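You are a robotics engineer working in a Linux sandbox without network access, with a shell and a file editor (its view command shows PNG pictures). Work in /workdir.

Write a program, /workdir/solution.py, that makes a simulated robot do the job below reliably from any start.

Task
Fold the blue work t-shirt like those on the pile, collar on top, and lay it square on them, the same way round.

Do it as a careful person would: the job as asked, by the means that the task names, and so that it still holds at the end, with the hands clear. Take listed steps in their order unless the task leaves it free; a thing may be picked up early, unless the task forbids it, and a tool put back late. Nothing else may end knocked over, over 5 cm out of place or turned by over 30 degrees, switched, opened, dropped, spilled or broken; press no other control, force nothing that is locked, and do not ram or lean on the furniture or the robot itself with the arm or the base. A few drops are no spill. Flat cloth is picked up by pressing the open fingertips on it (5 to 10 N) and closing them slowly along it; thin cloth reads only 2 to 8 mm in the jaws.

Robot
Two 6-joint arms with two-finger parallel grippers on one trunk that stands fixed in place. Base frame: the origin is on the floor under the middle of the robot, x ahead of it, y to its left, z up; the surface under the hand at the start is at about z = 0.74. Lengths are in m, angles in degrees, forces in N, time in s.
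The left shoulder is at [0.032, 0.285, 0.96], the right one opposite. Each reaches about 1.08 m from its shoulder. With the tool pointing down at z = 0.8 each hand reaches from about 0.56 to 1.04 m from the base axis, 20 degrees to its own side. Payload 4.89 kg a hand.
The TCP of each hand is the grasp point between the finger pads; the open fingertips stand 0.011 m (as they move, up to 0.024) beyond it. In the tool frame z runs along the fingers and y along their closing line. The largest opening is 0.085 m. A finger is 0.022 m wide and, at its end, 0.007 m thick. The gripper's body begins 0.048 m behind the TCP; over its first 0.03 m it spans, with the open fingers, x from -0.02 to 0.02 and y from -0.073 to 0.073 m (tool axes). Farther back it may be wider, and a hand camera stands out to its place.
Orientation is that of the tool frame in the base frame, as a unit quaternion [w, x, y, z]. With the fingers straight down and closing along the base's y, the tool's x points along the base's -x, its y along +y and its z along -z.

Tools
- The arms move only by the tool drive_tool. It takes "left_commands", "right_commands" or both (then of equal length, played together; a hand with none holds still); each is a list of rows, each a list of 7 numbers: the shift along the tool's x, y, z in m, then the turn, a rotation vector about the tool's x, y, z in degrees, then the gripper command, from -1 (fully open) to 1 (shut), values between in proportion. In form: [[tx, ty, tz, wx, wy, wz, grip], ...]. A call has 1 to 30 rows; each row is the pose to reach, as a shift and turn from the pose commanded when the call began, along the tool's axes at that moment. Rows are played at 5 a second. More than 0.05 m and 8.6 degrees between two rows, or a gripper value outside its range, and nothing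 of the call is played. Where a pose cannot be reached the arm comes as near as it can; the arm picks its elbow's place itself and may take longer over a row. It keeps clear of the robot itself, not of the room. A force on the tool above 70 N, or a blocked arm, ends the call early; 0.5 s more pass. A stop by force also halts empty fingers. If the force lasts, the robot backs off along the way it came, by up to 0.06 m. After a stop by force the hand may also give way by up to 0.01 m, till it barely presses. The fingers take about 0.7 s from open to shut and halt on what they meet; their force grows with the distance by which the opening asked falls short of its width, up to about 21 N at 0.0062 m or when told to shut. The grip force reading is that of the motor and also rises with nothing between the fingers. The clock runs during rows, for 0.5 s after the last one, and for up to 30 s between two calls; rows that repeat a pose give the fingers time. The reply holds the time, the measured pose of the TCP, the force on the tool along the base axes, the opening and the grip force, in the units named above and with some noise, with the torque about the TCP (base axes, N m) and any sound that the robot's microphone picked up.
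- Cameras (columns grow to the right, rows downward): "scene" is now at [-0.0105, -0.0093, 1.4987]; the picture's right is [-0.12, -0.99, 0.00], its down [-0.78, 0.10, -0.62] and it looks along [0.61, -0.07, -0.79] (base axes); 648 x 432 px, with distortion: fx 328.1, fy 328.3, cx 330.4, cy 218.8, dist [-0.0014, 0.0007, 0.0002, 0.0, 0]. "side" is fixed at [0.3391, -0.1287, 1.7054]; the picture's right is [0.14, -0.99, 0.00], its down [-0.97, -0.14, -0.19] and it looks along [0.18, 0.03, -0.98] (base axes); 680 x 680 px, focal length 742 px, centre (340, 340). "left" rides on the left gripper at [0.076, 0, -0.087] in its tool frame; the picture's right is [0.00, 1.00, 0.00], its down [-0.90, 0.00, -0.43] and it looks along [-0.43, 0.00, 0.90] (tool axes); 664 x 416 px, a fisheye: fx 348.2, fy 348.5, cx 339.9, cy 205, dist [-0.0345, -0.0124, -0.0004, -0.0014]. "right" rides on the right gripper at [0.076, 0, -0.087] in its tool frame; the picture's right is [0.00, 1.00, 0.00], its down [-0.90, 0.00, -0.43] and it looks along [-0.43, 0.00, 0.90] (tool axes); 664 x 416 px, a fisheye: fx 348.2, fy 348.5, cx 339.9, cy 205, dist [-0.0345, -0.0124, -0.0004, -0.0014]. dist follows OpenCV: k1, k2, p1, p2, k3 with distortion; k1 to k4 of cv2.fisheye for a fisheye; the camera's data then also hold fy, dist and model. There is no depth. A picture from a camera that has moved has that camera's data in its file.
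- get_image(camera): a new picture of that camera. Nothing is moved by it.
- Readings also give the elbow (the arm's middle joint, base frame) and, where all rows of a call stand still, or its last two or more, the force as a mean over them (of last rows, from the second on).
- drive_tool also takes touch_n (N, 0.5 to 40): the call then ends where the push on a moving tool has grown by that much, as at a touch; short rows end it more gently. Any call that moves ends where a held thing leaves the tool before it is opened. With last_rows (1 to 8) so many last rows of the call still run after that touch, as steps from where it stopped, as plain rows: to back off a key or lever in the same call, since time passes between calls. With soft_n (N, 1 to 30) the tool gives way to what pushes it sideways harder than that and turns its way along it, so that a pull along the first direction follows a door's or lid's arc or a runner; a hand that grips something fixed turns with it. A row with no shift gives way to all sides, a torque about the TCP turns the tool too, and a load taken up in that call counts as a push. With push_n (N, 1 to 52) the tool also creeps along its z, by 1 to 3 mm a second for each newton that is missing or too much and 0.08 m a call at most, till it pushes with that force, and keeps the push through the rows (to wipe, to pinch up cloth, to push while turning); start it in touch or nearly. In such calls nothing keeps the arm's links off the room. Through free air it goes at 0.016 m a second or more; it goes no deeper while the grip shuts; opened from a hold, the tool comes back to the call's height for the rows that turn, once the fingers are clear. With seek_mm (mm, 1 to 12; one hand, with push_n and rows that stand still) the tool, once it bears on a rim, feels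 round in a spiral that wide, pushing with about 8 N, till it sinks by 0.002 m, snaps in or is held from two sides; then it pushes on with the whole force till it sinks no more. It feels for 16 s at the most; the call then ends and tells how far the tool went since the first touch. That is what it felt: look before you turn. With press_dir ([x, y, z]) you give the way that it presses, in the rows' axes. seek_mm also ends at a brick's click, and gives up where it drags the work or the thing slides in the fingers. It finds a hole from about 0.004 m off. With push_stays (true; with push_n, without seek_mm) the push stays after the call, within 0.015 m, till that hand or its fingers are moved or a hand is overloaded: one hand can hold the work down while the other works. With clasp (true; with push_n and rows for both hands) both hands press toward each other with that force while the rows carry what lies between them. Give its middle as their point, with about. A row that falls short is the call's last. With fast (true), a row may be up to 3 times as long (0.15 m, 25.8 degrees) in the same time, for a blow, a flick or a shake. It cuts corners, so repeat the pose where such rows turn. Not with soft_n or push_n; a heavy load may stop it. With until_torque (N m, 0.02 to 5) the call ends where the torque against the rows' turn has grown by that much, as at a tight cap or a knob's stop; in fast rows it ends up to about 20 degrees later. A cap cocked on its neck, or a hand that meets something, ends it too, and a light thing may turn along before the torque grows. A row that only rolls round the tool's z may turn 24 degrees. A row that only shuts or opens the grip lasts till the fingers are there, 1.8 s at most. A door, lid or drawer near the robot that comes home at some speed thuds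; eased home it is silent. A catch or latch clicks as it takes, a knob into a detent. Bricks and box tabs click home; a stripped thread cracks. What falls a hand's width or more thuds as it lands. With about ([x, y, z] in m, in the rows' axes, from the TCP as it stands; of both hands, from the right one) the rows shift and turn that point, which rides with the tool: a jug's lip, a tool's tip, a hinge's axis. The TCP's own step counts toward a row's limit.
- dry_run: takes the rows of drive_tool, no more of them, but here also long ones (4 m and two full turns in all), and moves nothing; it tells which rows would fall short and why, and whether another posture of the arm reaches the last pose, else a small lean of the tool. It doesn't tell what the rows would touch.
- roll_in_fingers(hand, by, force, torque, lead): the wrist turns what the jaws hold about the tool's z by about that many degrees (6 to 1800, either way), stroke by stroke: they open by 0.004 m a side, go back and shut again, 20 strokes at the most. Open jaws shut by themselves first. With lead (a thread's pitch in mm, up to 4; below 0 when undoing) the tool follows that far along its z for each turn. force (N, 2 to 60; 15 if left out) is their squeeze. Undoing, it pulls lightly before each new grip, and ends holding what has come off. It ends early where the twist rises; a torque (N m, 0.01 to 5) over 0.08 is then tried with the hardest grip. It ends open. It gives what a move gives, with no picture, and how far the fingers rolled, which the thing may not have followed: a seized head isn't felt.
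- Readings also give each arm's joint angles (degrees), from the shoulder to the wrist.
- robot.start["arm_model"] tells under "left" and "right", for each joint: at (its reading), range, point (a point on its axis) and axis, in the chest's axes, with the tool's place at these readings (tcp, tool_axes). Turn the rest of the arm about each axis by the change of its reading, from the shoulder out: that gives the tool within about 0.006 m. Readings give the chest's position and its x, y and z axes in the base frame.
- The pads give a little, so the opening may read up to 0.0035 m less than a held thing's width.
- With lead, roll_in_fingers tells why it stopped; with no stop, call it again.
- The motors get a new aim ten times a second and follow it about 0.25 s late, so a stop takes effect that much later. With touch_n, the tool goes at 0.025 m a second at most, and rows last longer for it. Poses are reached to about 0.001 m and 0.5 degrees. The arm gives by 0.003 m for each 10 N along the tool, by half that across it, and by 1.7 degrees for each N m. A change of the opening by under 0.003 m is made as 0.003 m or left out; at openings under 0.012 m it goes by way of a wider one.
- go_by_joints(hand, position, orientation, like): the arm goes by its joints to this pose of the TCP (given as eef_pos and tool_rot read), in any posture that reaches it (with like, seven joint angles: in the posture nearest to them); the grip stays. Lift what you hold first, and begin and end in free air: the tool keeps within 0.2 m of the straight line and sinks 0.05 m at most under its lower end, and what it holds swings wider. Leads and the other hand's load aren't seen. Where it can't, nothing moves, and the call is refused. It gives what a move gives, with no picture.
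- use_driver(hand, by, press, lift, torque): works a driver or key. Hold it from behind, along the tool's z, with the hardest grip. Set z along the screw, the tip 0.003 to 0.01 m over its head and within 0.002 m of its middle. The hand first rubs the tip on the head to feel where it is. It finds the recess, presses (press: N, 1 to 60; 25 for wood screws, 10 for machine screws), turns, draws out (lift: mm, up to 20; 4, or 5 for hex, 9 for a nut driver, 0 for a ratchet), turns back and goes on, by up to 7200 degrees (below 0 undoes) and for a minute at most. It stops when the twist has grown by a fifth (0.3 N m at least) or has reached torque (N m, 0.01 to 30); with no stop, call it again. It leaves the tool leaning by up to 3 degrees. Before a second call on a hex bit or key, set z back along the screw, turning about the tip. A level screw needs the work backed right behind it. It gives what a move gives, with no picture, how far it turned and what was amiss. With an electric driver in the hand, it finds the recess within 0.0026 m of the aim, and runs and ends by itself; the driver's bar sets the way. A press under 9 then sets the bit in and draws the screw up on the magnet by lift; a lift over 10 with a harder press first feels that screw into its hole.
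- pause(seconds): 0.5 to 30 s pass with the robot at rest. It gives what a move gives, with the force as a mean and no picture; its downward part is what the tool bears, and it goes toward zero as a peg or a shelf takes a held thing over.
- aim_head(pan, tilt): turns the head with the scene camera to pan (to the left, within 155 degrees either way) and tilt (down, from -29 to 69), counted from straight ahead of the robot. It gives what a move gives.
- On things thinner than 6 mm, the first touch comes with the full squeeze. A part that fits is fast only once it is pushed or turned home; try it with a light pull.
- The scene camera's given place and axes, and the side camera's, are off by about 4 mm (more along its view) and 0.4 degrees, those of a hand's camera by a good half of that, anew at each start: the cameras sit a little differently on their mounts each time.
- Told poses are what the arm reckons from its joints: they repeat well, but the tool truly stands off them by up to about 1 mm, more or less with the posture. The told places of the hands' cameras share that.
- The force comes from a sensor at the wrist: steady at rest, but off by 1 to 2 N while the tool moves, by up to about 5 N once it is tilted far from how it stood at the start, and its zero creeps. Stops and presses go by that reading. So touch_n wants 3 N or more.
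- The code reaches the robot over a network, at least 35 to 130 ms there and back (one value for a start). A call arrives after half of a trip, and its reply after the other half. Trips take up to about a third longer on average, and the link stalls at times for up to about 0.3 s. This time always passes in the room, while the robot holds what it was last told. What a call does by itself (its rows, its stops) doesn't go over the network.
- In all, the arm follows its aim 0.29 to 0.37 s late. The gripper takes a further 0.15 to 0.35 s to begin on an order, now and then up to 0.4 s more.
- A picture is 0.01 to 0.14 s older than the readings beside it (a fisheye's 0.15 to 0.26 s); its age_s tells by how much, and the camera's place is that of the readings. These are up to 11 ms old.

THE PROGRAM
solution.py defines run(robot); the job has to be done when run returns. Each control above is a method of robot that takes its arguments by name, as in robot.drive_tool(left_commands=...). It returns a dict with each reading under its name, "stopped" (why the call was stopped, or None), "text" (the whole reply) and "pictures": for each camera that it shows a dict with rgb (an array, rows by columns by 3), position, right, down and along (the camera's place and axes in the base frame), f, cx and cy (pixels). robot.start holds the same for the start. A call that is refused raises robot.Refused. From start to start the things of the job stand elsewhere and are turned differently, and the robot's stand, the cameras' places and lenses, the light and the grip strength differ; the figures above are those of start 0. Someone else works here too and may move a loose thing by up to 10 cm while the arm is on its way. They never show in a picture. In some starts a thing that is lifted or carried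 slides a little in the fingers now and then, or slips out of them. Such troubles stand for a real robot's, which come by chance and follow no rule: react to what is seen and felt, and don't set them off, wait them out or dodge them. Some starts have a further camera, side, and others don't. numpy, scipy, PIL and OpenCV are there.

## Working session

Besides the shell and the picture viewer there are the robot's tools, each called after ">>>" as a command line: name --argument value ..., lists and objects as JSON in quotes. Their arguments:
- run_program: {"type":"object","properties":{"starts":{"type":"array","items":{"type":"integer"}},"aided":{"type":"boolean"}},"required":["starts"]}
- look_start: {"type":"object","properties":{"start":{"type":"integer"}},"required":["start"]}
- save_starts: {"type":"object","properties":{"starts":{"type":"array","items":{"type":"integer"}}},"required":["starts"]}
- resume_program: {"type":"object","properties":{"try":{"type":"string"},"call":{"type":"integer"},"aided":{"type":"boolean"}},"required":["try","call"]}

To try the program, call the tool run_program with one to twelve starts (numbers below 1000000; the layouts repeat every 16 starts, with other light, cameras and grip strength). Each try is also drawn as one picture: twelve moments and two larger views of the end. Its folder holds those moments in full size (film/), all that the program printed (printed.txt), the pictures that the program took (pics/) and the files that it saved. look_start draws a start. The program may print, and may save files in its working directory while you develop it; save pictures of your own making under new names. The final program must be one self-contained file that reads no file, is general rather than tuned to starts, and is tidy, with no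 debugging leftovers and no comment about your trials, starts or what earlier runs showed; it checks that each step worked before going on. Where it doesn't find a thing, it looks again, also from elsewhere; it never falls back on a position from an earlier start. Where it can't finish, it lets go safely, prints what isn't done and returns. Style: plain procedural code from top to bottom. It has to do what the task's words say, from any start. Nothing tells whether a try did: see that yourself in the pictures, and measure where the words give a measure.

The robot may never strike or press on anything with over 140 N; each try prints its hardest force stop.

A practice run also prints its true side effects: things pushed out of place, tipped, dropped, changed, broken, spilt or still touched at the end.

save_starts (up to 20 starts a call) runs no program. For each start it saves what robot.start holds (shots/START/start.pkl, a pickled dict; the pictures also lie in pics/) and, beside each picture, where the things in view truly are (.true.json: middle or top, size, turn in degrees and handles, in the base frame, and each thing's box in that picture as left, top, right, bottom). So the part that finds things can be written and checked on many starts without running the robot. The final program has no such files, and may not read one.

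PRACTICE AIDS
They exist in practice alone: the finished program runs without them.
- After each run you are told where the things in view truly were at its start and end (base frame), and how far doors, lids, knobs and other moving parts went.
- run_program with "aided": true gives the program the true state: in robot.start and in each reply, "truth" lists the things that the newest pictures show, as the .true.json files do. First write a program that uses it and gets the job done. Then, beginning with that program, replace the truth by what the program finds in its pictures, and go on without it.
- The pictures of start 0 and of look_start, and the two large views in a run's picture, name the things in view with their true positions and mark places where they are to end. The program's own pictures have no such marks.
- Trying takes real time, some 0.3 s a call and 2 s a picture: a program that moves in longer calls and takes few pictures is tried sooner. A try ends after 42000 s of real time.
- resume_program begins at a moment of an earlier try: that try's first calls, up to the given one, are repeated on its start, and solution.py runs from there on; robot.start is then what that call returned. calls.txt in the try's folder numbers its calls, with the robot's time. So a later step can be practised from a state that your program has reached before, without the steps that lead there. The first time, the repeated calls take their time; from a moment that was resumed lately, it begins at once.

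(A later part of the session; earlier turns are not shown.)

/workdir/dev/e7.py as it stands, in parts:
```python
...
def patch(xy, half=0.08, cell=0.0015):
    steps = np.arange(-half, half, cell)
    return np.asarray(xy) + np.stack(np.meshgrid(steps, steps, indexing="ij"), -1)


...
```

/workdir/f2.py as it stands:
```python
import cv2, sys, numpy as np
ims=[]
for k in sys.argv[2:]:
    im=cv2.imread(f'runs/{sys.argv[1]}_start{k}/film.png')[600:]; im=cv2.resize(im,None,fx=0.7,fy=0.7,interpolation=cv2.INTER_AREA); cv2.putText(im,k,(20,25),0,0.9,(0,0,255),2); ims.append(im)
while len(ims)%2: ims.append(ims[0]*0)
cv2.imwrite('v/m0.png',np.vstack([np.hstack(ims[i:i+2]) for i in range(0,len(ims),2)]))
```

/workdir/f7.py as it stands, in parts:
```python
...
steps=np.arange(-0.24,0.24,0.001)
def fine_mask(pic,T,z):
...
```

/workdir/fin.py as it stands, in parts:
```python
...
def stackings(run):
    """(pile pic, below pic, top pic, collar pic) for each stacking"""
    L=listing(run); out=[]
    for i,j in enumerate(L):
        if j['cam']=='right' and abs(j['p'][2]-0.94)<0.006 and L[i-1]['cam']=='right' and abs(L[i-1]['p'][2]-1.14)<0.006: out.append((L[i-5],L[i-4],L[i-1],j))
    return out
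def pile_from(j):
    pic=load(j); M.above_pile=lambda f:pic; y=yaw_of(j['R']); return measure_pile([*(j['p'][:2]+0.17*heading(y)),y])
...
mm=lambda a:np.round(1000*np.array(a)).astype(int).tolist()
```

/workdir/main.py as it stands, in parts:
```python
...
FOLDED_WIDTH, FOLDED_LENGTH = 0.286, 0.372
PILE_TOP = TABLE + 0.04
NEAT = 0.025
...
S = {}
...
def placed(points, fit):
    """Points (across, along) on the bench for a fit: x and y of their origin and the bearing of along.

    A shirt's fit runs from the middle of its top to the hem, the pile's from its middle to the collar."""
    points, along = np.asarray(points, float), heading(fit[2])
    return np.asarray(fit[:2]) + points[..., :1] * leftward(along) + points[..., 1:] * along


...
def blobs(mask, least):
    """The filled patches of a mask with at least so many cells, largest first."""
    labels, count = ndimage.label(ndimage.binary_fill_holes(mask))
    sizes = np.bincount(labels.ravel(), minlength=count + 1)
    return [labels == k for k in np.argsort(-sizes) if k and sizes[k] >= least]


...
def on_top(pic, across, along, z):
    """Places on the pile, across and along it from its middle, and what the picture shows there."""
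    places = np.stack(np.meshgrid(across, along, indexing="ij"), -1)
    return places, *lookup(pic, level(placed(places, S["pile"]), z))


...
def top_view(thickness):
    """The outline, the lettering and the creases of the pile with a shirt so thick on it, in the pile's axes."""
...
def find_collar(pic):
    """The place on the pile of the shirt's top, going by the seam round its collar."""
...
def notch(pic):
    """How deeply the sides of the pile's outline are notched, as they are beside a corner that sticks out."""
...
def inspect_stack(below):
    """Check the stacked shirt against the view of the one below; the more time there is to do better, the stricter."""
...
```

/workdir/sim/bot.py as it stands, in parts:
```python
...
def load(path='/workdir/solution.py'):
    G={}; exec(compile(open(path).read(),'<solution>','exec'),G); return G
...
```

```bash
cd /workdir && for d in runs/036_* runs/037_*; do echo "$d $(tail -1 $d/calls.txt) first $(stat -c %y $d/pics/000_scene.png | cut -c12-19) film $(stat -c %y $d/film.png | cut -c12-19) | $(tr '\n' '|' < $d/printed.txt | cut -c1-200)"; done; ls -la --time-style=full-iso old | tail -6; diff main.py old/main037.py && echo main-same; grep -n "def top_view" -A 95 main.py
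```

```text
runs/036_start100 143 256.5 s drive_tool first 00:00:00 film 00:00:00 | The shirt lies folded on the pile.|
runs/036_start102 152 251.2 s drive_tool first 00:00:00 film 00:00:00 | The shirt lies folded on the pile.|
runs/036_start103 275 479.9 s drive_tool first 00:00:00 film 00:00:00 | The shirt lies folded on the pile.|
runs/036_start104 344 640.8 s drive_tool first 00:00:00 film 00:00:00 | Trouble: the collar is out of place|The shirt lies folded on the pile.|
runs/036_start106 133 233.9 s drive_tool first 00:00:00 film 00:00:00 | The shirt lies folded on the pile.|
runs/036_start108 143 252.6 s drive_tool first 00:00:00 film 00:00:00 | The shirt lies folded on the pile.|
runs/036_start109 305 528.0 s drive_tool first 00:00:00 film 00:00:00 | Trouble: the shirt is too wide|The shirt lies folded on the pile.|
runs/036_start111 537 950.6 s drive_tool first 00:00:00 film 00:00:00 | Trouble: the collar is out of place|Trouble: the shirt does not lie square on the pile|The shirt lies folded on the pile.|
runs/036_start96 247 433.9 s drive_tool first 00:00:00 film 00:00:00 | The shirt lies folded on the pile.|
runs/036_start97 392 693.5 s drive_tool first 00:00:00 film 00:00:00 | Trouble: the collar is out of place|The shirt lies folded on the pile.|
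runs/036_start98 826 1464.6 s drive_tool first 00:00:00 film 00:00:00 | Trouble: the collar is out of place|Trouble: the shirt is too wide|Trouble: the cloth was lost on the way|Trouble: the cloth was lost on the way|Not done: the shirt is not neatly folded on the pile.|
runs/036_start99 265 476.0 s drive_tool first 00:00:00 film 00:00:00 | The shirt lies folded on the pile.|
runs/037_start113 383 673.1 s drive_tool first 00:00:00 film 00:00:00 | Trouble: the collar is out of place|The shirt lies folded on the pile.|
runs/037_start114 404 724.1 s drive_tool first 00:00:00 film 00:00:00 | Trouble: some cloth sticks out|The shirt lies folded on the pile.|
runs/037_start116 315 555.3 s drive_tool first 00:00:00 film 00:00:00 | Trouble: the collar is out of place|The shirt lies folded on the pile.|
runs/037_start117 267 447.6 s drive_tool first 00:00:00 film 00:00:00 | The shirt lies folded on the pile.|
runs/037_start119 353 618.9 s drive_tool first 00:00:00 film 00:00:00 | The shirt lies folded on the pile.|
runs/037_start120 331 585.9 s drive_tool first 00:00:00 film 00:00:00 | The shirt lies folded on the pile.|
runs/037_start121 268 474.2 s drive_tool first 00:00:00 film 00:00:00 | The shirt lies folded on the pile.|
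runs/037_start123 142 251.9 s drive_tool first 00:00:00 film 00:00:00 | The shirt lies folded on the pile.|
runs/037_start126 199 353.5 s drive_tool first 00:00:00 film 00:00:00 | The shirt lies folded on the pile.|
runs/037_start127 131 227.5 s drive_tool first 00:00:00 film 00:00:00 | The shirt lies folded on the pile.|
-rw-r--r--  1 agent agent  4689 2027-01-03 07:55:05.944959763 +0000 shape.py
-rw-r--r--  1 agent agent 61680 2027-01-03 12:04:54.596942580 +0000 solution_014.py
-rw-r--r--  1 agent agent 65175 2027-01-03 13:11:57.514510369 +0000 solution_015.py
-rw-r--r--  1 agent agent 11038 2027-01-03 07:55:05.945028873 +0000 spread.py
-rw-r--r--  1 agent agent 10566 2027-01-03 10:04:25.012907287 +0000 spread_013.py
-rw-r--r--  1 agent agent  4306 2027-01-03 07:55:05.944983603 +0000 survey.py
main-same
1478:def top_view(thickness):
1479-    """The outline, the lettering and the creases of the pile with a shirt so thick on it, in the pile's axes."""
1480-    pic, steps = above_pile(S["pile"]), np.arange(-0.28, 0.28, 0.002)
1481-    save("pile", pic["rgb"][..., ::-1])  #dbg
1482-    found = blobs(on_top(pic, steps, steps, PILE_TOP + thickness - 0.015)[1], 5000)
1483-    if not found:
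1484-        raise Trouble("the pile is not in sight")
1485-    places, cloth, seen, tone = on_top(pic, steps, steps, PILE_TOP + thickness)
1486-    patch, printed = found[0], print_on(cloth & found[0], seen, tone)
1487-    if printed.sum() < 500:
1488-        raise Trouble("the print does not show on top of the pile")
1489-    light = places[printed]
1490-    letters = light[np.abs(light[:, 1] - np.median(light[:, 1]) + 0.005) < 0.025]
1491-    line = np.linalg.eigh(np.cov(letters.T))[1][:, 1]
1492-    sides = np.array([[-steps[row].min(), steps[row].max()] for row in patch.T if row.sum() > 0.7 * patch.sum(0).max()])
1493-    chest = patch & (np.abs(places[..., 0]) < 0.11) & (places[..., 1] < 0.06)
1494-    view = {"low": places[patch].min(0), "high": places[patch].max(0),
1495-            "bulge": (sides.max(0) - np.median(sides, 0)).max(),
1496-            "letters": np.array([*letters.mean(0), wrap(bearing(line), 180)]),
1497-            "creases": creases(tone[..., 0], chest & ~grown(~cloth, 10) & ~grown(printed, 5))}
1498-    note("top view", *view.values())  #dbg
1499-    return view
1500-
1501-
1502-def above_collar():
1503-    """A close picture of the pile's far end from the right hand."""
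1504-    above = at(placed([0, 0.1], S["pile"]), PILE_TOP + 0.16)
1505-    travel({"right": (*spot("right", above, S["pile"][2]), 0.085)}, 0.16, 2)
1506-    return picture("right")
1507-
1508-
1509-def find_collar(pic):
1510-    """The place on the pile of the shirt's top, going by the seam round its collar."""
1511-    across, along = np.arange(-0.13, 0.13, 0.001), np.arange(-0.02, 0.2, 0.001)
1512-    places, cloth, seen, tone = on_top(pic, across, along, PILE_TOP + 0.01)
1513-    save("collar", S["dbgpic"]["rgb"][..., ::-1])  #dbg
1514-    plain = ~grown(~cloth | print_on(cloth, seen, tone), 7)
1515-    if plain.mean() < 0.3:
1516-        raise Trouble("the pile is not in sight")
1517-    light = tone[..., 0] + tone[..., 2] / 2
1518-    lines = cv2.GaussianBlur(light, (0, 0), 2.5) - light
1519-    lines = np.float32(np.clip(lines / (2 * np.median(np.abs(lines[plain]))), -1, 1) * plain)
1520-    arcs = [cv2.ellipse(np.zeros((201, 201), np.float32), (210, 100), (110, half), 0, 115, 245, 1)
1521-            for half in (80, 85, 90, 95, 100)]
1522-    match = np.max([cv2.filter2D(lines, -1, arc / arc.sum(), borderType=cv2.BORDER_CONSTANT) for arc in arcs], 0)
1523-    note("collar", places[np.unravel_index(match.argmax(), match.shape)] + [0, COLLAR_DEPTH], match.max())  #dbg
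1524-    if not match.max() > 0.45:
1525-        raise Trouble("the collar does not lie open on top")
1526-    return places[np.unravel_index(match.argmax(), match.shape)] + [0, COLLAR_DEPTH]
1527-
1528-
1529-def notch(pic):
1530-    """How deeply the sides of the pile's outline are notched, as they are beside a corner that sticks out."""
1531-    places, cloth = on_top(pic, np.arange(-0.2, 0.2, 0.001), np.arange(0.04, 0.2, 0.001), PILE_TOP + 0.02)[:2]
1532-    found = blobs(cloth, 5000)
1533-    if not found:
1534-        raise Trouble("the pile is not in sight")
1535-    hull = np.uint8(found[0])
1536-    cv2.fillConvexPoly(hull, cv2.convexHull(cv2.findNonZero(hull)), 1)
1537-    beside = ~found[0] & (np.abs(places[..., 0]) > 0.1) & (places[..., 1] < 0.13)
1538-    return 0.001 * ndimage.distance_transform_edt(hull)[beside].max()
1539-
1540-
1541-def inspect_stack(below):
1542-    """Check the stacked shirt against the view of the one below; the more time there is to do better, the stricter."""
1543-    top, close = top_view(0.035), above_collar()
1544-    beyond = np.array([top["high"] - below["high"], below["low"] - top["low"]])
1545-    shifted = np.abs(top["letters"] - below["letters"]) / [0.028, 0.033, 7]
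1546-    off_middle = np.abs(find_collar(close) - [0.004, FOLDED_LENGTH / 2 + 0.009]) / [NEAT, 0.04]
1547-    faults = {"the shirt's edges are off the pile's": (np.abs(beyond).max() + 0.003) / NEAT,
1548-              "the shirt differs in size from those on the pile": np.abs(beyond.sum(0)).max() / NEAT,
1549-              "some cloth sticks out": max(top["bulge"] / 0.018, notch(close) / 0.007),
1550-              "the collar is out of place": off_middle.max(),
1551-              "the shirt does not lie square on the pile": shifted.max(),
1552-              "the shirt is creased": top["creases"] / np.hypot(below["creases"], 0.026)}
1553-    worst = max(faults, key=faults.get)
1554-    note("verdict", np.array(list(faults.values())), worst)  #dbg
1555-    if faults[worst] > min(0.75 + 0.4 * S["now"]["time_s"] / TIME_LIMIT, 1):
1556-        raise Trouble(worst)
1557-
1558-
1559-# ---------------------------------------------------------------- the job
1560-
1561-def find_things():
1562-    S["shirt"] = survey()
1563-    S["least collar y"] = left_end(pile_in_reach(S["pile"])) + FOLDED_LENGTH + 0.1
1564-
1565-
1566-def fold_and_stack():
1567-    """One go at the whole job, from a shirt that lies anyhow on the bench."""
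1568-    lie = spread_out()
1569-    strip = fold_near_side(lie)
1570-    packet = fold_hem(*inspect_strip(strip))
1571-    fetch_pile()
1572-    below = top_view(0.0)
1573-    lay_on_pile(packet)
```

```bash
cd /workdir && export OMP_NUM_THREADS=1 && cat > f17.py <<'E'
from f7 import *
import glob
for run in sorted(glob.glob('runs/036_*'))+sorted(glob.glob('runs/037_*')):
    run=run[5:]; st=stackings(run)
    for i,(a,b,c,d) in enumerate(st):
      try:
        S['pile']=P=pile_from(a); pb,pc,pd=load(b),load(c),load(d)
        M.above_pile=lambda f:pb; below=M.top_view(0.0); M.above_pile=lambda f:pc; top=M.top_view(0.035)
        beyond=np.array([top["high"] - below["high"], below["low"] - top["low"]])
        s2=np.arange(-0.28,0.28,0.002); patch=blobs(on_top(pc,s2,s2,PILE_TOP+0.02)[1],5000)[0]
        w=patch.sum(0)*0.002; w=w[w>0.7*w.max()]
        places,cloth=on_top(pd,np.arange(-0.2,0.2,0.001),np.arange(0.04,0.26,0.001),PILE_TOP+0.005)[:2]
        far=places[blobs(cloth,5000)[0]][:,1].max()
        T=np.array([*placed([0.002,-0.004],P),P[2]]); o=[]
        for z in (0.76,0.785,0.81):
            o.append((z,steps[fine_mask(pc,T,z)[0].any(0)][-1],steps[fine_mask(pd,T,z)[0].any(0)][-1]))
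        o=np.array(o); z=np.interp(0,o[:,2]-o[:,1],o[:,0]); tri=np.interp(z,o[:,0],o[:,2])
        shifted = np.abs(top["letters"] - below["letters"]) / [0.028, 0.033, 7]
        col=find_collar(pd)
        off = np.abs(col - [0.004, FOLDED_LENGTH / 2 + 0.009]) / [NEAT, 0.04]
        f=[(np.abs(beyond).max() + 0.003) / NEAT,np.abs(beyond.sum(0)).max() / NEAT,top['bulge']/0.018,notch(pd)/0.007,off.max(),shifted.max(),top["creases"] / np.hypot(below["creases"], 0.026)]
        print(run[9:],i,'kept' if i==len(st)-1 else 'rej ','t',int(d['t']),'beyond',mm(beyond),'pilefar',mm(below['high'][1]),'closefar',mm(far),'tri',mm(tri),'z%.3f'%z,'col',mm(col),'w max/med/15%',mm([w.max(),np.median(w),np.percentile(w,15)]),np.round(f,2).tolist(),flush=True)
      except Exception as e: print(run,i,'err',e)
E
python3 f17.py
```

```text
100 0 kept t -1 beyond [[4, 0], [6, 8]] pilefar 166 closefar 184 tri 195 z0.779 col [19, 181] w max/med/15% [292, 270, 256] [0.44, 0.4, 0.83, 0.59, 0.6, 0.39, 0.48]
102 0 kept t -1 beyond [[-10, -16], [6, 10]] pilefar 170 closefar 173 tri 177 z0.788 col [-7, 177] w max/med/15% [284, 270, 263] [0.76, 0.24, 0.44, 0.57, 0.45, 0.25, 0.49]
103 0 kept t -1 beyond [[8, 8], [2, 4]] pilefar 168 closefar 193 tri 198 z0.785 col [13, 199] w max/med/15% [294, 276, 264] [0.44, 0.48, 0.56, 0.57, 0.36, 0.73, 0.45]
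104 0 rej  t 332 beyond [[-8, -2], [8, 6]] pilefar 164 closefar 180 tri 193 z0.776 col [-30, 197] w max/med/15% [282, 264, 254] [0.44, 0.16, 0.56, 0.52, 1.36, 0.49, 0.46]
104 1 kept t -1 beyond [[10, -6], [-4, 10]] pilefar 166 closefar 181 tri 196 z0.772 col [0, 192] w max/med/15% [288, 272, 258] [0.52, 0.24, 0.67, 1.55, 0.16, 0.39, 0.62]
106 0 kept t -1 beyond [[-2, -2], [4, 8]] pilefar 168 closefar 186 tri 196 z0.779 col [-13, 181] w max/med/15% [284, 266, 260] [0.44, 0.24, 0.78, 0.4, 0.68, 0.41, 0.55]
108 0 kept t -1 beyond [[0, -12], [-4, 6]] pilefar 166 closefar 173 tri 188 z0.772 col [-2, 187] w max/med/15% [282, 262, 252] [0.6, 0.24, 0.67, 0.29, 0.24, 0.34, 0.68]
109 0 rej  t 265 beyond [[4, 4], [14, 2]] pilefar 170 closefar 191 tri 194 z0.789 col [-15, 183] w max/med/15% [302, 278, 262] [0.68, 0.72, 0.89, 0.4, 0.76, 0.79, 0.61]
109 1 kept t -1 beyond [[-2, -4], [10, 4]] pilefar 168 closefar 183 tri 195 z0.774 col [3, 194] w max/med/15% [290, 274, 258] [0.52, 0.32, 0.56, 0.29, 0.04, 0.25, 0.53]
111 0 rej  t 332 beyond [[4, -14], [4, 14]] pilefar 164 closefar 168 tri 171 z0.788 col [-4, 160] w max/med/15% [288, 274, 256] [0.68, 0.32, 0.56, 0.43, 0.87, 0.64, 0.48]
111 1 rej  t 644 beyond [[2, 10], [-12, 4]] pilefar 164 closefar 193 tri 206 z0.776 col [18, 208] w max/med/15% [274, 266, 262] [0.6, 0.56, 0.33, 0.57, 0.56, 1.2, 0.63]
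111 2 kept t -1 beyond [[-12, 2], [-8, 4]] pilefar 164 closefar 185 tri 196 z0.778 col [13, 190] w max/med/15% [264, 256, 252] [0.6, 0.8, 0.33, 0.2, 0.36, 0.25, 0.52]
96 0 kept t -1 beyond [[-4, -4], [-2, 4]] pilefar 170 closefar 183 tri 190 z0.782 col [1, 213] w max/med/15% [280, 266, 260] [0.28, 0.24, 0.44, 0.29, 0.45, 0.74, 0.49]
97 0 rej  t 332 beyond [[12, 8], [2, 4]] pilefar 170 closefar 195 tri 199 z0.789 col [72, 190] w max/med/15% [298, 278, 268] [0.6, 0.56, 0.67, 1.92, 2.72, 2.21, 0.74]
97 1 kept t -1 beyond [[14, -8], [-2, 10]] pilefar 168 closefar 180 tri 190 z0.779 col [0, 215] w max/med/15% [294, 272, 266] [0.68, 0.48, 0.78, 0.96, 0.5, 0.64, 0.72]
98 0 rej  t 342 beyond [[-6, 22], [30, 8]] pilefar 168 closefar 208 tri 214 z0.785 col [-49, 196] w max/med/15% [308, 280, 268] [1.32, 1.2, 1.44, 0.64, 2.12, 1.35, 0.62]
98 1 kept t 829 beyond [[8, -10], [6, 16]] pilefar 168 closefar 168 tri 161 z0.807 col [2, 174] w max/med/15% [300, 274, 260] [0.76, 0.56, 0.78, 0.4, 0.52, 0.41, 0.63]
99 0 kept t -1 beyond [[-2, -2], [2, 10]] pilefar 164 closefar 183 tri 197 z0.772 col [-16, 191] w max/med/15% [284, 270, 258] [0.52, 0.32, 0.56, 0.43, 0.8, 0.64, 0.64]
113 0 rej  t 377 beyond [[-6, -6], [2, 10]] pilefar 168 closefar 185 tri 197 z0.776 col [-41, 197] w max/med/15% [282, 265, 258] [0.52, 0.16, 0.44, 0.9, 1.8, 1.13, 0.59]
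113 1 kept t -1 beyond [[0, -12], [2, 6]] pilefar 168 closefar 177 tri 189 z0.776 col [-5, 190] w max/med/15% [286, 268, 262] [0.6, 0.24, 0.44, 0.77, 0.36, 0.48, 0.55]
114 0 rej  t 516 beyond [[0, 2], [14, 14]] pilefar 174 closefar 190 tri 190 z0.792 col [-2, 186] w max/med/15% [298, 274, 262] [0.68, 0.64, 1.11, 0.43, 0.24, 0.26, 0.59]
114 1 kept t -1 beyond [[2, 2], [-4, 2]] pilefar 174 closefar 192 tri 194 z0.789 col [4, 187] w max/med/15% [288, 268, 260] [0.28, 0.16, 0.56, 0.29, 0.2, 0.16, 0.55]
116 0 rej  t 311 beyond [[10, -4], [6, 16]] pilefar 168 closefar 181 tri 184 z0.788 col [-31, 171] w max/med/15% [300, 284, 260] [0.76, 0.64, 0.56, 0.71, 1.4, 1.32, 0.56]
116 1 kept t -1 beyond [[-8, 0], [10, 4]] pilefar 168 closefar 182 tri 184 z0.791 col [-13, 182] w max/med/15% [288, 270, 260] [0.52, 0.16, 0.67, 0.2, 0.68, 0.63, 0.52]
117 0 kept t -1 beyond [[4, -4], [-12, 14]] pilefar 166 closefar 175 tri 181 z0.785 col [-3, 189] w max/med/15% [274, 268, 264] [0.68, 0.4, 0.33, 0.29, 0.28, 0.7, 0.46]
119 0 kept t -1 beyond [[8, -8], [4, 16]] pilefar 170 closefar 178 tri 182 z0.789 col [8, 181] w max/med/15% [298, 276, 264] [0.76, 0.48, 0.56, 0.43, 0.35, 0.37, 0.5]
120 0 kept t -1 beyond [[2, 18], [8, 4]] pilefar 172 closefar 206 tri 203 z0.796 col [-13, 202] w max/med/15% [294, 274, 258] [0.84, 0.88, 0.67, 0.14, 0.68, 0.5, 0.54]
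121 0 kept t -1 beyond [[8, 2], [-10, 6]] pilefar 170 closefar 191 tri 194 z0.788 col [1, 198] w max/med/15% [280, 268, 262] [0.52, 0.32, 0.56, 0.29, 0.12, 0.35, 0.52]
123 0 kept t -1 beyond [[-6, -4], [4, 4]] pilefar 168 closefar 182 tri 195 z0.776 col [2, 191] w max/med/15% [278, 264, 252] [0.36, 0.08, 0.56, 0.29, 0.1, 0.18, 0.46]
126 0 kept t -1 beyond [[10, -6], [10, 10]] pilefar 174 closefar 186 tri 193 z0.781 col [-10, 184] w max/med/15% [306, 280, 258] [0.52, 0.8, 0.89, 0.29, 0.56, 0.52, 0.54]
127 0 kept t -1 beyond [[-4, 0], [4, 4]] pilefar 166 closefar 181 tri 186 z0.785 col [-9, 207] w max/med/15% [284, 264, 258] [0.28, 0.16, 0.56, 0.14, 0.52, 0.56, 0.46]
```

```bash
cd /workdir && cmp solution.py old/final037.py && cat > solution.py <<'E'
def run(robot):
    print(robot.start["stopped"])
    print(robot.start["text"])
E
```

```text
(no output)
```

>>> resume_program --try "037_start123" --call 91

```text
start 123: the program ran to its end; ended at 150 s after 0 calls; force stops 1, the hardest at 84 N; side effects: work tee is still touched; picture: runs/038_start123/film.png
truly, at the start (base frame, m): blue work t-shirt middle [0.591, 0.018, 0.781], its own corners (two of the hem, then the upper outer ends) [[0.451, -0.006, 0.742], [0.583, 0.035, 0.741], [0.551, -0.09, 0.743], [0.493, 0.056, 0.741]], the middle of its top edge [0.72, 0.076, 0.749], 13% lying open; folded blue work t-shirt middle [0.626, -0.464, 0.769], turned -73.0 degrees; folded blue work t-shirt middle [0.638, -0.456, 0.749], turned -75.0 degrees
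truly, at the end (base frame, m): blue work t-shirt middle [0.748, 0.193, 0.745], its own corners (two of the hem, then the upper outer ends) [[0.828, -0.173, 0.753], [0.572, -0.158, 0.742], [0.471, 0.373, 0.745], [0.719, 0.374, 0.754]], the middle of its top edge [0.808, 0.5, 0.742], 73% lying open; folded blue work t-shirt middle [0.638, -0.456, 0.749], turned -75.0 degrees; folded blue work t-shirt middle [0.626, -0.464, 0.769], turned -73.0 degrees
stopped in row 5 (left hand): the force on the tool passed its limit at 84 N (the readings are from after the stop); the commanded pose is now the measured one
time_s: 150.1
left_eef_pos: [0.4744, 0.346, 0.7669]
left_tool_rot: [0.0, -0.702, 0.713, 0.0]
left_wrist_force: [0.7, -0.3, 3.3]
left_ft_torque: [0.0, 0.13, 0.02]
left_grip_width: 0.002
left_finger_force: 44.6
left_joint angles: [-8.5, 18.1, 0.0, 136.7, 154.9, 90.0, 80.6]
left_elbow: [0.1919, 0.4331, 1.3638]
right_eef_pos: [0.5957, -0.1467, 0.7665]
right_tool_rot: [0.002, -0.703, 0.711, -0.001]
right_wrist_force: [0.9, 0.3, 5.0]
right_ft_torque: [-0.05, 0.1, 0.0]
right_grip_width: 0.0024
right_finger_force: 7.1
right_joint angles: [14.1, 34.0, 0.0, 106.9, 141.1, 89.9, -75.3]
right_elbow: [0.2888, -0.3552, 1.312]
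left joints allow a turn about the tool's z of: [250.0, -90.0]
right joints allow a turn about the tool's z of: [250.0, -100.0]
chest position: [0.0001, 0.0001, 0.9598]
chest axes: [[1.0, 0.0, -0.0001], [0.0, 1.0, 0.0], [0.0001, 0.0, 1.0]]
head pan, tilt: [7.2, 35.4]
stops so far: 1, the hardest at 84 N
stopped in row 5 (left hand): the force on the tool passed its limit at 84 N (the readings are from after the stop); the commanded pose is now the measured one
```

```bash
cd /workdir; ls runs | tail -3
```

```text
037_start126
037_start127
038_start123
```

```bash
cd /workdir && export OMP_NUM_THREADS=1 && python3 - <<'E'
s=open('main.py').read()
a='np.abs(beyond.sum(0)).max() / NEAT,'; b='(np.abs(beyond.sum(0)).max() + 0.003) / NEAT,'
assert s.count(a)==1; s=s.replace(a,b)
a='top["bulge"] / 0.018'; assert s.count(a)==1; s=s.replace(a,'top["bulge"] / 0.016')
open('main.py','w').write(s)
E
python3 mk.py final; diff old/final037.py solution.py; awk 'length>120' solution.py; cp solution.py old/final039.py; cp main.py old/main039.py
cat > f18.py <<'E'
from fin import *
for k in sys.argv[2:]:
    run=f'{sys.argv[1]}_start{k}'; st=stackings(run); end=float(open(f'runs/{run}/calls.txt').read().split('\n')[-2].split()[1])
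    for i,(a,b,c,d) in enumerate(st):
        S['pile']=pile_from(a); pb,pc,pd=load(b),load(c),load(d)
        M.above_pile=lambda f:pb; below=M.top_view(0.0); M.above_pile=lambda f:pc; M.above_collar=lambda:pd
        S['now']['time_s']=t=end if i==len(st)-1 else 300
        try: M.inspect_stack(below); r='accepted'
        except Trouble as e: r='REDO: '+str(e)
        print(k,i,t,r)
E
python3 f18.py 037 113 114 116 117 119 120 121 123 126 127
ls runs | sed 's/.*start//' | sort -n | uniq | tr '\n' ' '; echo; ls shots | sort -n | tr '\n' ' '; ls -la --time-style=full-iso old/final03* f7.py f14.py
```

```text
unused local s in along_line
unused local width in best_pair
unused local first in play
unused local rest in move
unused local width in set_jaws
unused local least in blobs
unused local start in survey
unused local near in toward_other
unused local least_x in grasp_goals
unused local width in hover
unused local least in take_hold
unused local width in set_free
unused local sink in set_free
unused local length in set_free
unused local finger in set_free
unused local fit in look_along
unused local stations in lay_end
unused local tip in next_grip
unused local x in hem_to_side
unused local s in fold_near_side
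unused local short in swung
unused local up in swung
unused local on in swung
unused local high in swung
unused local s in inspect_strip
unused local places in take_end
unused local radius in fold_hem
unused local turns in fold_hem
unused local ends in fold_hem
unused local pic in measure_pile
unused local middle in hanging_at
unused local height in hanging_at
unused local span in hanging_at
unused local turns in hanging_at
unused local span in draping
unused local turns in draping
unused local banks in draping
unused: [] 1568 lines
1486,1487c1486,1487
<               "the shirt differs in size from those on the pile": np.abs(beyond.sum(0)).max() / NEAT,
<               "some cloth sticks out": max(top["bulge"] / 0.018, notch(close) / 0.007),
---
>               "the shirt differs in size from those on the pile": (np.abs(beyond.sum(0)).max() + 0.003) / NEAT,
>               "some cloth sticks out": max(top["bulge"] / 0.016, notch(close) / 0.007),
113 0 300 REDO: the collar is out of place
113 1 673.1 accepted
114 0 300 REDO: some cloth sticks out
114 1 724.1 accepted
116 0 300 REDO: the collar is out of place
116 1 555.3 accepted
117 0 447.6 accepted
119 0 618.9 accepted
120 0 585.9 REDO: the shirt differs in size from those on the pile
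121 0 474.2 accepted
123 0 251.9 accepted
126 0 353.5 REDO: some cloth sticks out
127 0 227.5 accepted
0 1 2 3 4 5 6 7 8 9 10 11 12 13 14 15 17 19 23 25 29 32 33 35 36 38 39 40 42 43 44 46 47 48 49 50 51 52 53 54 55 56 57 58 59 60 61 62 63 64 65 66 67 68 70 71 73 74 75 76 79 81 83 84 85 86 87 88 89 91 92 93 94 96 97 98 99 100 102 103 104 106 108 109 111 113 114 116 117 119 120 121 123 126 127 
0 1 2 3 4 5 6 7 8 9 10 11 12 13 14 15 -rw-r--r-- 1 agent agent  1583 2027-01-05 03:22:49.858010280 +0000 f14.py
-rw-r--r-- 1 agent agent  1914 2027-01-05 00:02:02.852277712 +0000 f7.py
-rw-r--r-- 1 agent agent 73659 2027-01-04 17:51:34.411684392 +0000 old/final036.py
-rw-r--r-- 1 agent agent 74823 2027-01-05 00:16:38.587598736 +0000 old/final037.py
-rw-r--r-- 1 agent agent 74833 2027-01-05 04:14:34.662039863 +0000 old/final039.py
```

>>> run_program --starts '[128,131,134,138,140,141]' --aided false

```text
start 128: the program ran to its end; ended at 457 s after 264 calls; force stops 0; side effects: none; picture: runs/039_start128/film.png
truly, at the start (base frame, m): blue work t-shirt middle [0.54, -0.075, 0.781], its own corners (two of the hem, then the upper outer ends) [[0.399, -0.052, 0.742], [0.538, -0.057, 0.741], [0.467, -0.164, 0.743], [0.46, -0.007, 0.741]], the middle of its top edge [0.68, -0.062, 0.749], 13% lying open; folded blue work t-shirt middle [0.542, -0.512, 0.769], turned -89.0 degrees; folded blue work t-shirt middle [0.559, -0.508, 0.749], turned -92.0 degrees
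truly, at the end (base frame, m): blue work t-shirt middle [0.539, -0.521, 0.791], its own corners (two of the hem, then the upper outer ends) [[0.668, -0.451, 0.781], [0.682, -0.633, 0.782], [0.629, -0.476, 0.793], [0.624, -0.561, 0.792]], the middle of its top edge [0.723, -0.51, 0.781], 29% lying open; folded blue work t-shirt middle [0.546, -0.513, 0.769], turned -87.0 degrees; folded blue work t-shirt middle [0.563, -0.514, 0.749], turned -90.0 degrees
The shirt lies folded on the pile.

start 131: the program ran to its end; ended at 1359 s after 793 calls; force stops 0; side effects: none; picture: runs/039_start131/film.png
truly, at the start (base frame, m): blue work t-shirt middle [0.806, 0.199, 0.781], its own corners (two of the hem, then the upper outer ends) [[0.672, 0.247, 0.742], [0.807, 0.218, 0.741], [0.718, 0.125, 0.743], [0.74, 0.28, 0.741]], the middle of its top edge [0.946, 0.186, 0.749], 13% lying open
truly, at the end (base frame, m): blue work t-shirt middle [0.769, -0.391, 0.792], its own corners (two of the hem, then the upper outer ends) [[0.931, -0.291, 0.781], [0.916, -0.521, 0.777], [0.83, -0.36, 0.785], [0.858, -0.42, 0.793]], the middle of its top edge [0.95, -0.403, 0.781], 29% lying open
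Trouble: the fold could not be taken
Trouble: the shirt did not come to lie open
Trouble: some cloth sticks out
The shirt lies folded on the pile.

start 134: the program ran to its end; ended at 1120 s after 628 calls; force stops 0; side effects: none; picture: runs/039_start134/film.png
truly, at the start (base frame, m): blue work t-shirt middle [0.563, 0.177, 0.781], its own corners (two of the hem, then the upper outer ends) [[0.423, 0.207, 0.742], [0.561, 0.195, 0.741], [0.485, 0.092, 0.743], [0.486, 0.249, 0.741]], the middle of its top edge [0.703, 0.182, 0.749], 13% lying open; folded blue work t-shirt middle [0.538, -0.295, 0.769], turned -103.0 degrees
truly, at the end (base frame, m): blue work t-shirt middle [0.529, -0.295, 0.792], its own corners (two of the hem, then the upper outer ends) [[0.684, -0.268, 0.787], [0.651, -0.408, 0.788], [0.608, -0.275, 0.787], [0.6, -0.363, 0.811]], the middle of its top edge [0.709, -0.33, 0.781], 28% lying open; folded blue work t-shirt middle [0.538, -0.295, 0.769], turned -103.0 degrees; folded blue work t-shirt middle [0.553, -0.291, 0.749], turned -105.0 degrees
Trouble: some cloth sticks out
Trouble: the collar is out of place
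The shirt lies folded on the pile.

start 138: the program ran to its end; ended at 574 s after 321 calls; force stops 0; side effects: none; picture: runs/039_start138/film.png
truly, at the start (base frame, m): blue work t-shirt middle [0.629, 0.141, 0.781], its own corners (two of the hem, then the upper outer ends) [[0.488, 0.122, 0.742], [0.622, 0.158, 0.741], [0.585, 0.035, 0.743], [0.533, 0.182, 0.741]], the middle of its top edge [0.759, 0.194, 0.749], 13% lying open; folded blue work t-shirt middle [0.64, -0.262, 0.769], turned -100.0 degrees; folded blue work t-shirt middle [0.655, -0.261, 0.749], turned -103.0 degrees
truly, at the end (base frame, m): blue work t-shirt middle [0.631, -0.257, 0.791], its own corners (two of the hem, then the upper outer ends) [[0.794, -0.166, 0.781], [0.733, -0.396, 0.783], [0.718, -0.248, 0.787], [0.716, -0.305, 0.792]], the middle of its top edge [0.814, -0.295, 0.781], 30% lying open; folded blue work t-shirt middle [0.64, -0.262, 0.769], turned -100.0 degrees; folded blue work t-shirt middle [0.655, -0.261, 0.749], turned -103.0 degrees
Trouble: some cloth sticks out
The shirt lies folded on the pile.

start 140: the program ran to its end; ended at 614 s after 345 calls; force stops 0; side effects: none; picture: runs/039_start140/film.png
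truly, at the start (base frame, m): blue work t-shirt middle [0.705, 0.064, 0.781], its own corners (two of the hem, then the upper outer ends) [[0.566, 0.029, 0.742], [0.695, 0.079, 0.741], [0.672, -0.047, 0.743], [0.604, 0.094, 0.741]], the middle of its top edge [0.829, 0.13, 0.749], 13% lying open
truly, at the end (base frame, m): blue work t-shirt middle [0.74, -0.479, 0.792], its own corners (two of the hem, then the upper outer ends) [[0.837, -0.353, 0.781], [0.898, -0.537, 0.784], [0.786, -0.415, 0.785], [0.836, -0.512, 0.794]], the middle of its top edge [0.918, -0.436, 0.781], 28% lying open; folded blue work t-shirt middle [0.756, -0.475, 0.769], turned -73.0 degrees
Trouble: the collar is out of place
The shirt lies folded on the pile.

start 141: the program ran to its end; ended at 1253 s after 723 calls; force stops 0; side effects: none; picture: runs/039_start141/film.png
truly, at the start (base frame, m): blue work t-shirt middle [0.548, -0.001, 0.781], its own corners (two of the hem, then the upper outer ends) [[0.407, 0.019, 0.742], [0.545, 0.017, 0.741], [0.477, -0.092, 0.743], [0.466, 0.065, 0.741]], the middle of its top edge [0.688, 0.015, 0.749], 13% lying open; folded blue work t-shirt middle [0.592, -0.432, 0.769], turned -77.0 degrees; folded blue work t-shirt middle [0.604, -0.42, 0.749], turned -79.0 degrees
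truly, at the end (base frame, m): blue work t-shirt middle [0.583, -0.424, 0.792], its own corners (two of the hem, then the upper outer ends) [[0.708, -0.267, 0.78], [0.729, -0.481, 0.788], [0.63, -0.373, 0.794], [0.689, -0.442, 0.805]], the middle of its top edge [0.763, -0.385, 0.781], 29% lying open; folded blue work t-shirt middle [0.592, -0.432, 0.769], turned -77.0 degrees; folded blue work t-shirt middle [0.604, -0.42, 0.749], turned -79.0 degrees
Trouble: the collar is out of place
The shirt lies folded on the pile.
```

```bash
cd /workdir && export OMP_NUM_THREADS=1 && python3 f2.py 039 128 131 134 138 140 141 && cp v/m0.png v/m2.png && python3 f14.py 039 128 131 134 138 140 141; cmp solution.py old/final039.py && echo same
```

```text
128.0 kept size [305, 380] z 0.797 beyond sides [2, 17] ends [-1, 9] bulge 14 notch 4 let [2, 12] -1.3 col [5, 199] cr 0.015
131.0 rej  size [296, 381] z 0.802 beyond sides [10, 2] ends [9, 0] bulge 12 notch 9 let [12, -7] -3.4 col [21, 175] cr 0.017
131.1 kept size [300, 371] z 0.798 beyond sides [0, 18] ends [-1, 0] bulge 12 notch 3 let [-6, 10] 4.3 col [-16, 189] cr 0.016
134.0 rej  size [302, 385] z 0.802 beyond sides [11, 4] ends [0, 13] bulge 12 notch 6 let [4, 4] 5.3 col [-14, 184] cr 0.013
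134.1 rej  size [283, 387] z 0.801 beyond sides [-11, 9] ends [-2, 17] bulge 12 notch 4 let [-15, 9] 2.7 col [-26, 193] cr 0.015
134.2 kept size [287, 382] z 0.803 beyond sides [2, -2] ends [-1, 11] bulge 14 notch 2 let [-2, 11] -2.2 col [7, 192] cr 0.017
138.0 rej  size [282, 375] z 0.812 beyond sides [7, -10] ends [-2, 5] bulge 14 notch 2 let [16, 15] -1.2 col [16, 201] cr 0.012
138.1 kept size [310, 375] z 0.793 beyond sides [15, 9] ends [3, 0] bulge 14 notch 3 let [16, 17] 2.5 col [-2, 220] cr 0.012
140.0 rej  size [288, 377] z 0.802 beyond sides [4, -6] ends [-1, 6] bulge 10 notch 3 let [9, 3] -4.6 col [25, 190] cr 0.015
140.1 kept size [278, 380] z 0.813 beyond sides [1, -12] ends [4, 4] bulge 10 notch 2 let [16, 10] 0.3 col [8, 192] cr 0.017
141.0 rej  size [301, 375] z 0.801 beyond sides [5, 13] ends [15, -12] bulge 14 notch 4 let [-9, -19] 4.3 col [-28, 165] cr 0.012
141.1 kept size [293, 367] z 0.788 beyond sides [16, -8] ends [-1, -4] bulge 12 notch 2 let [5, 15] -2.7 col [7, 202] cr 0.016
same
```

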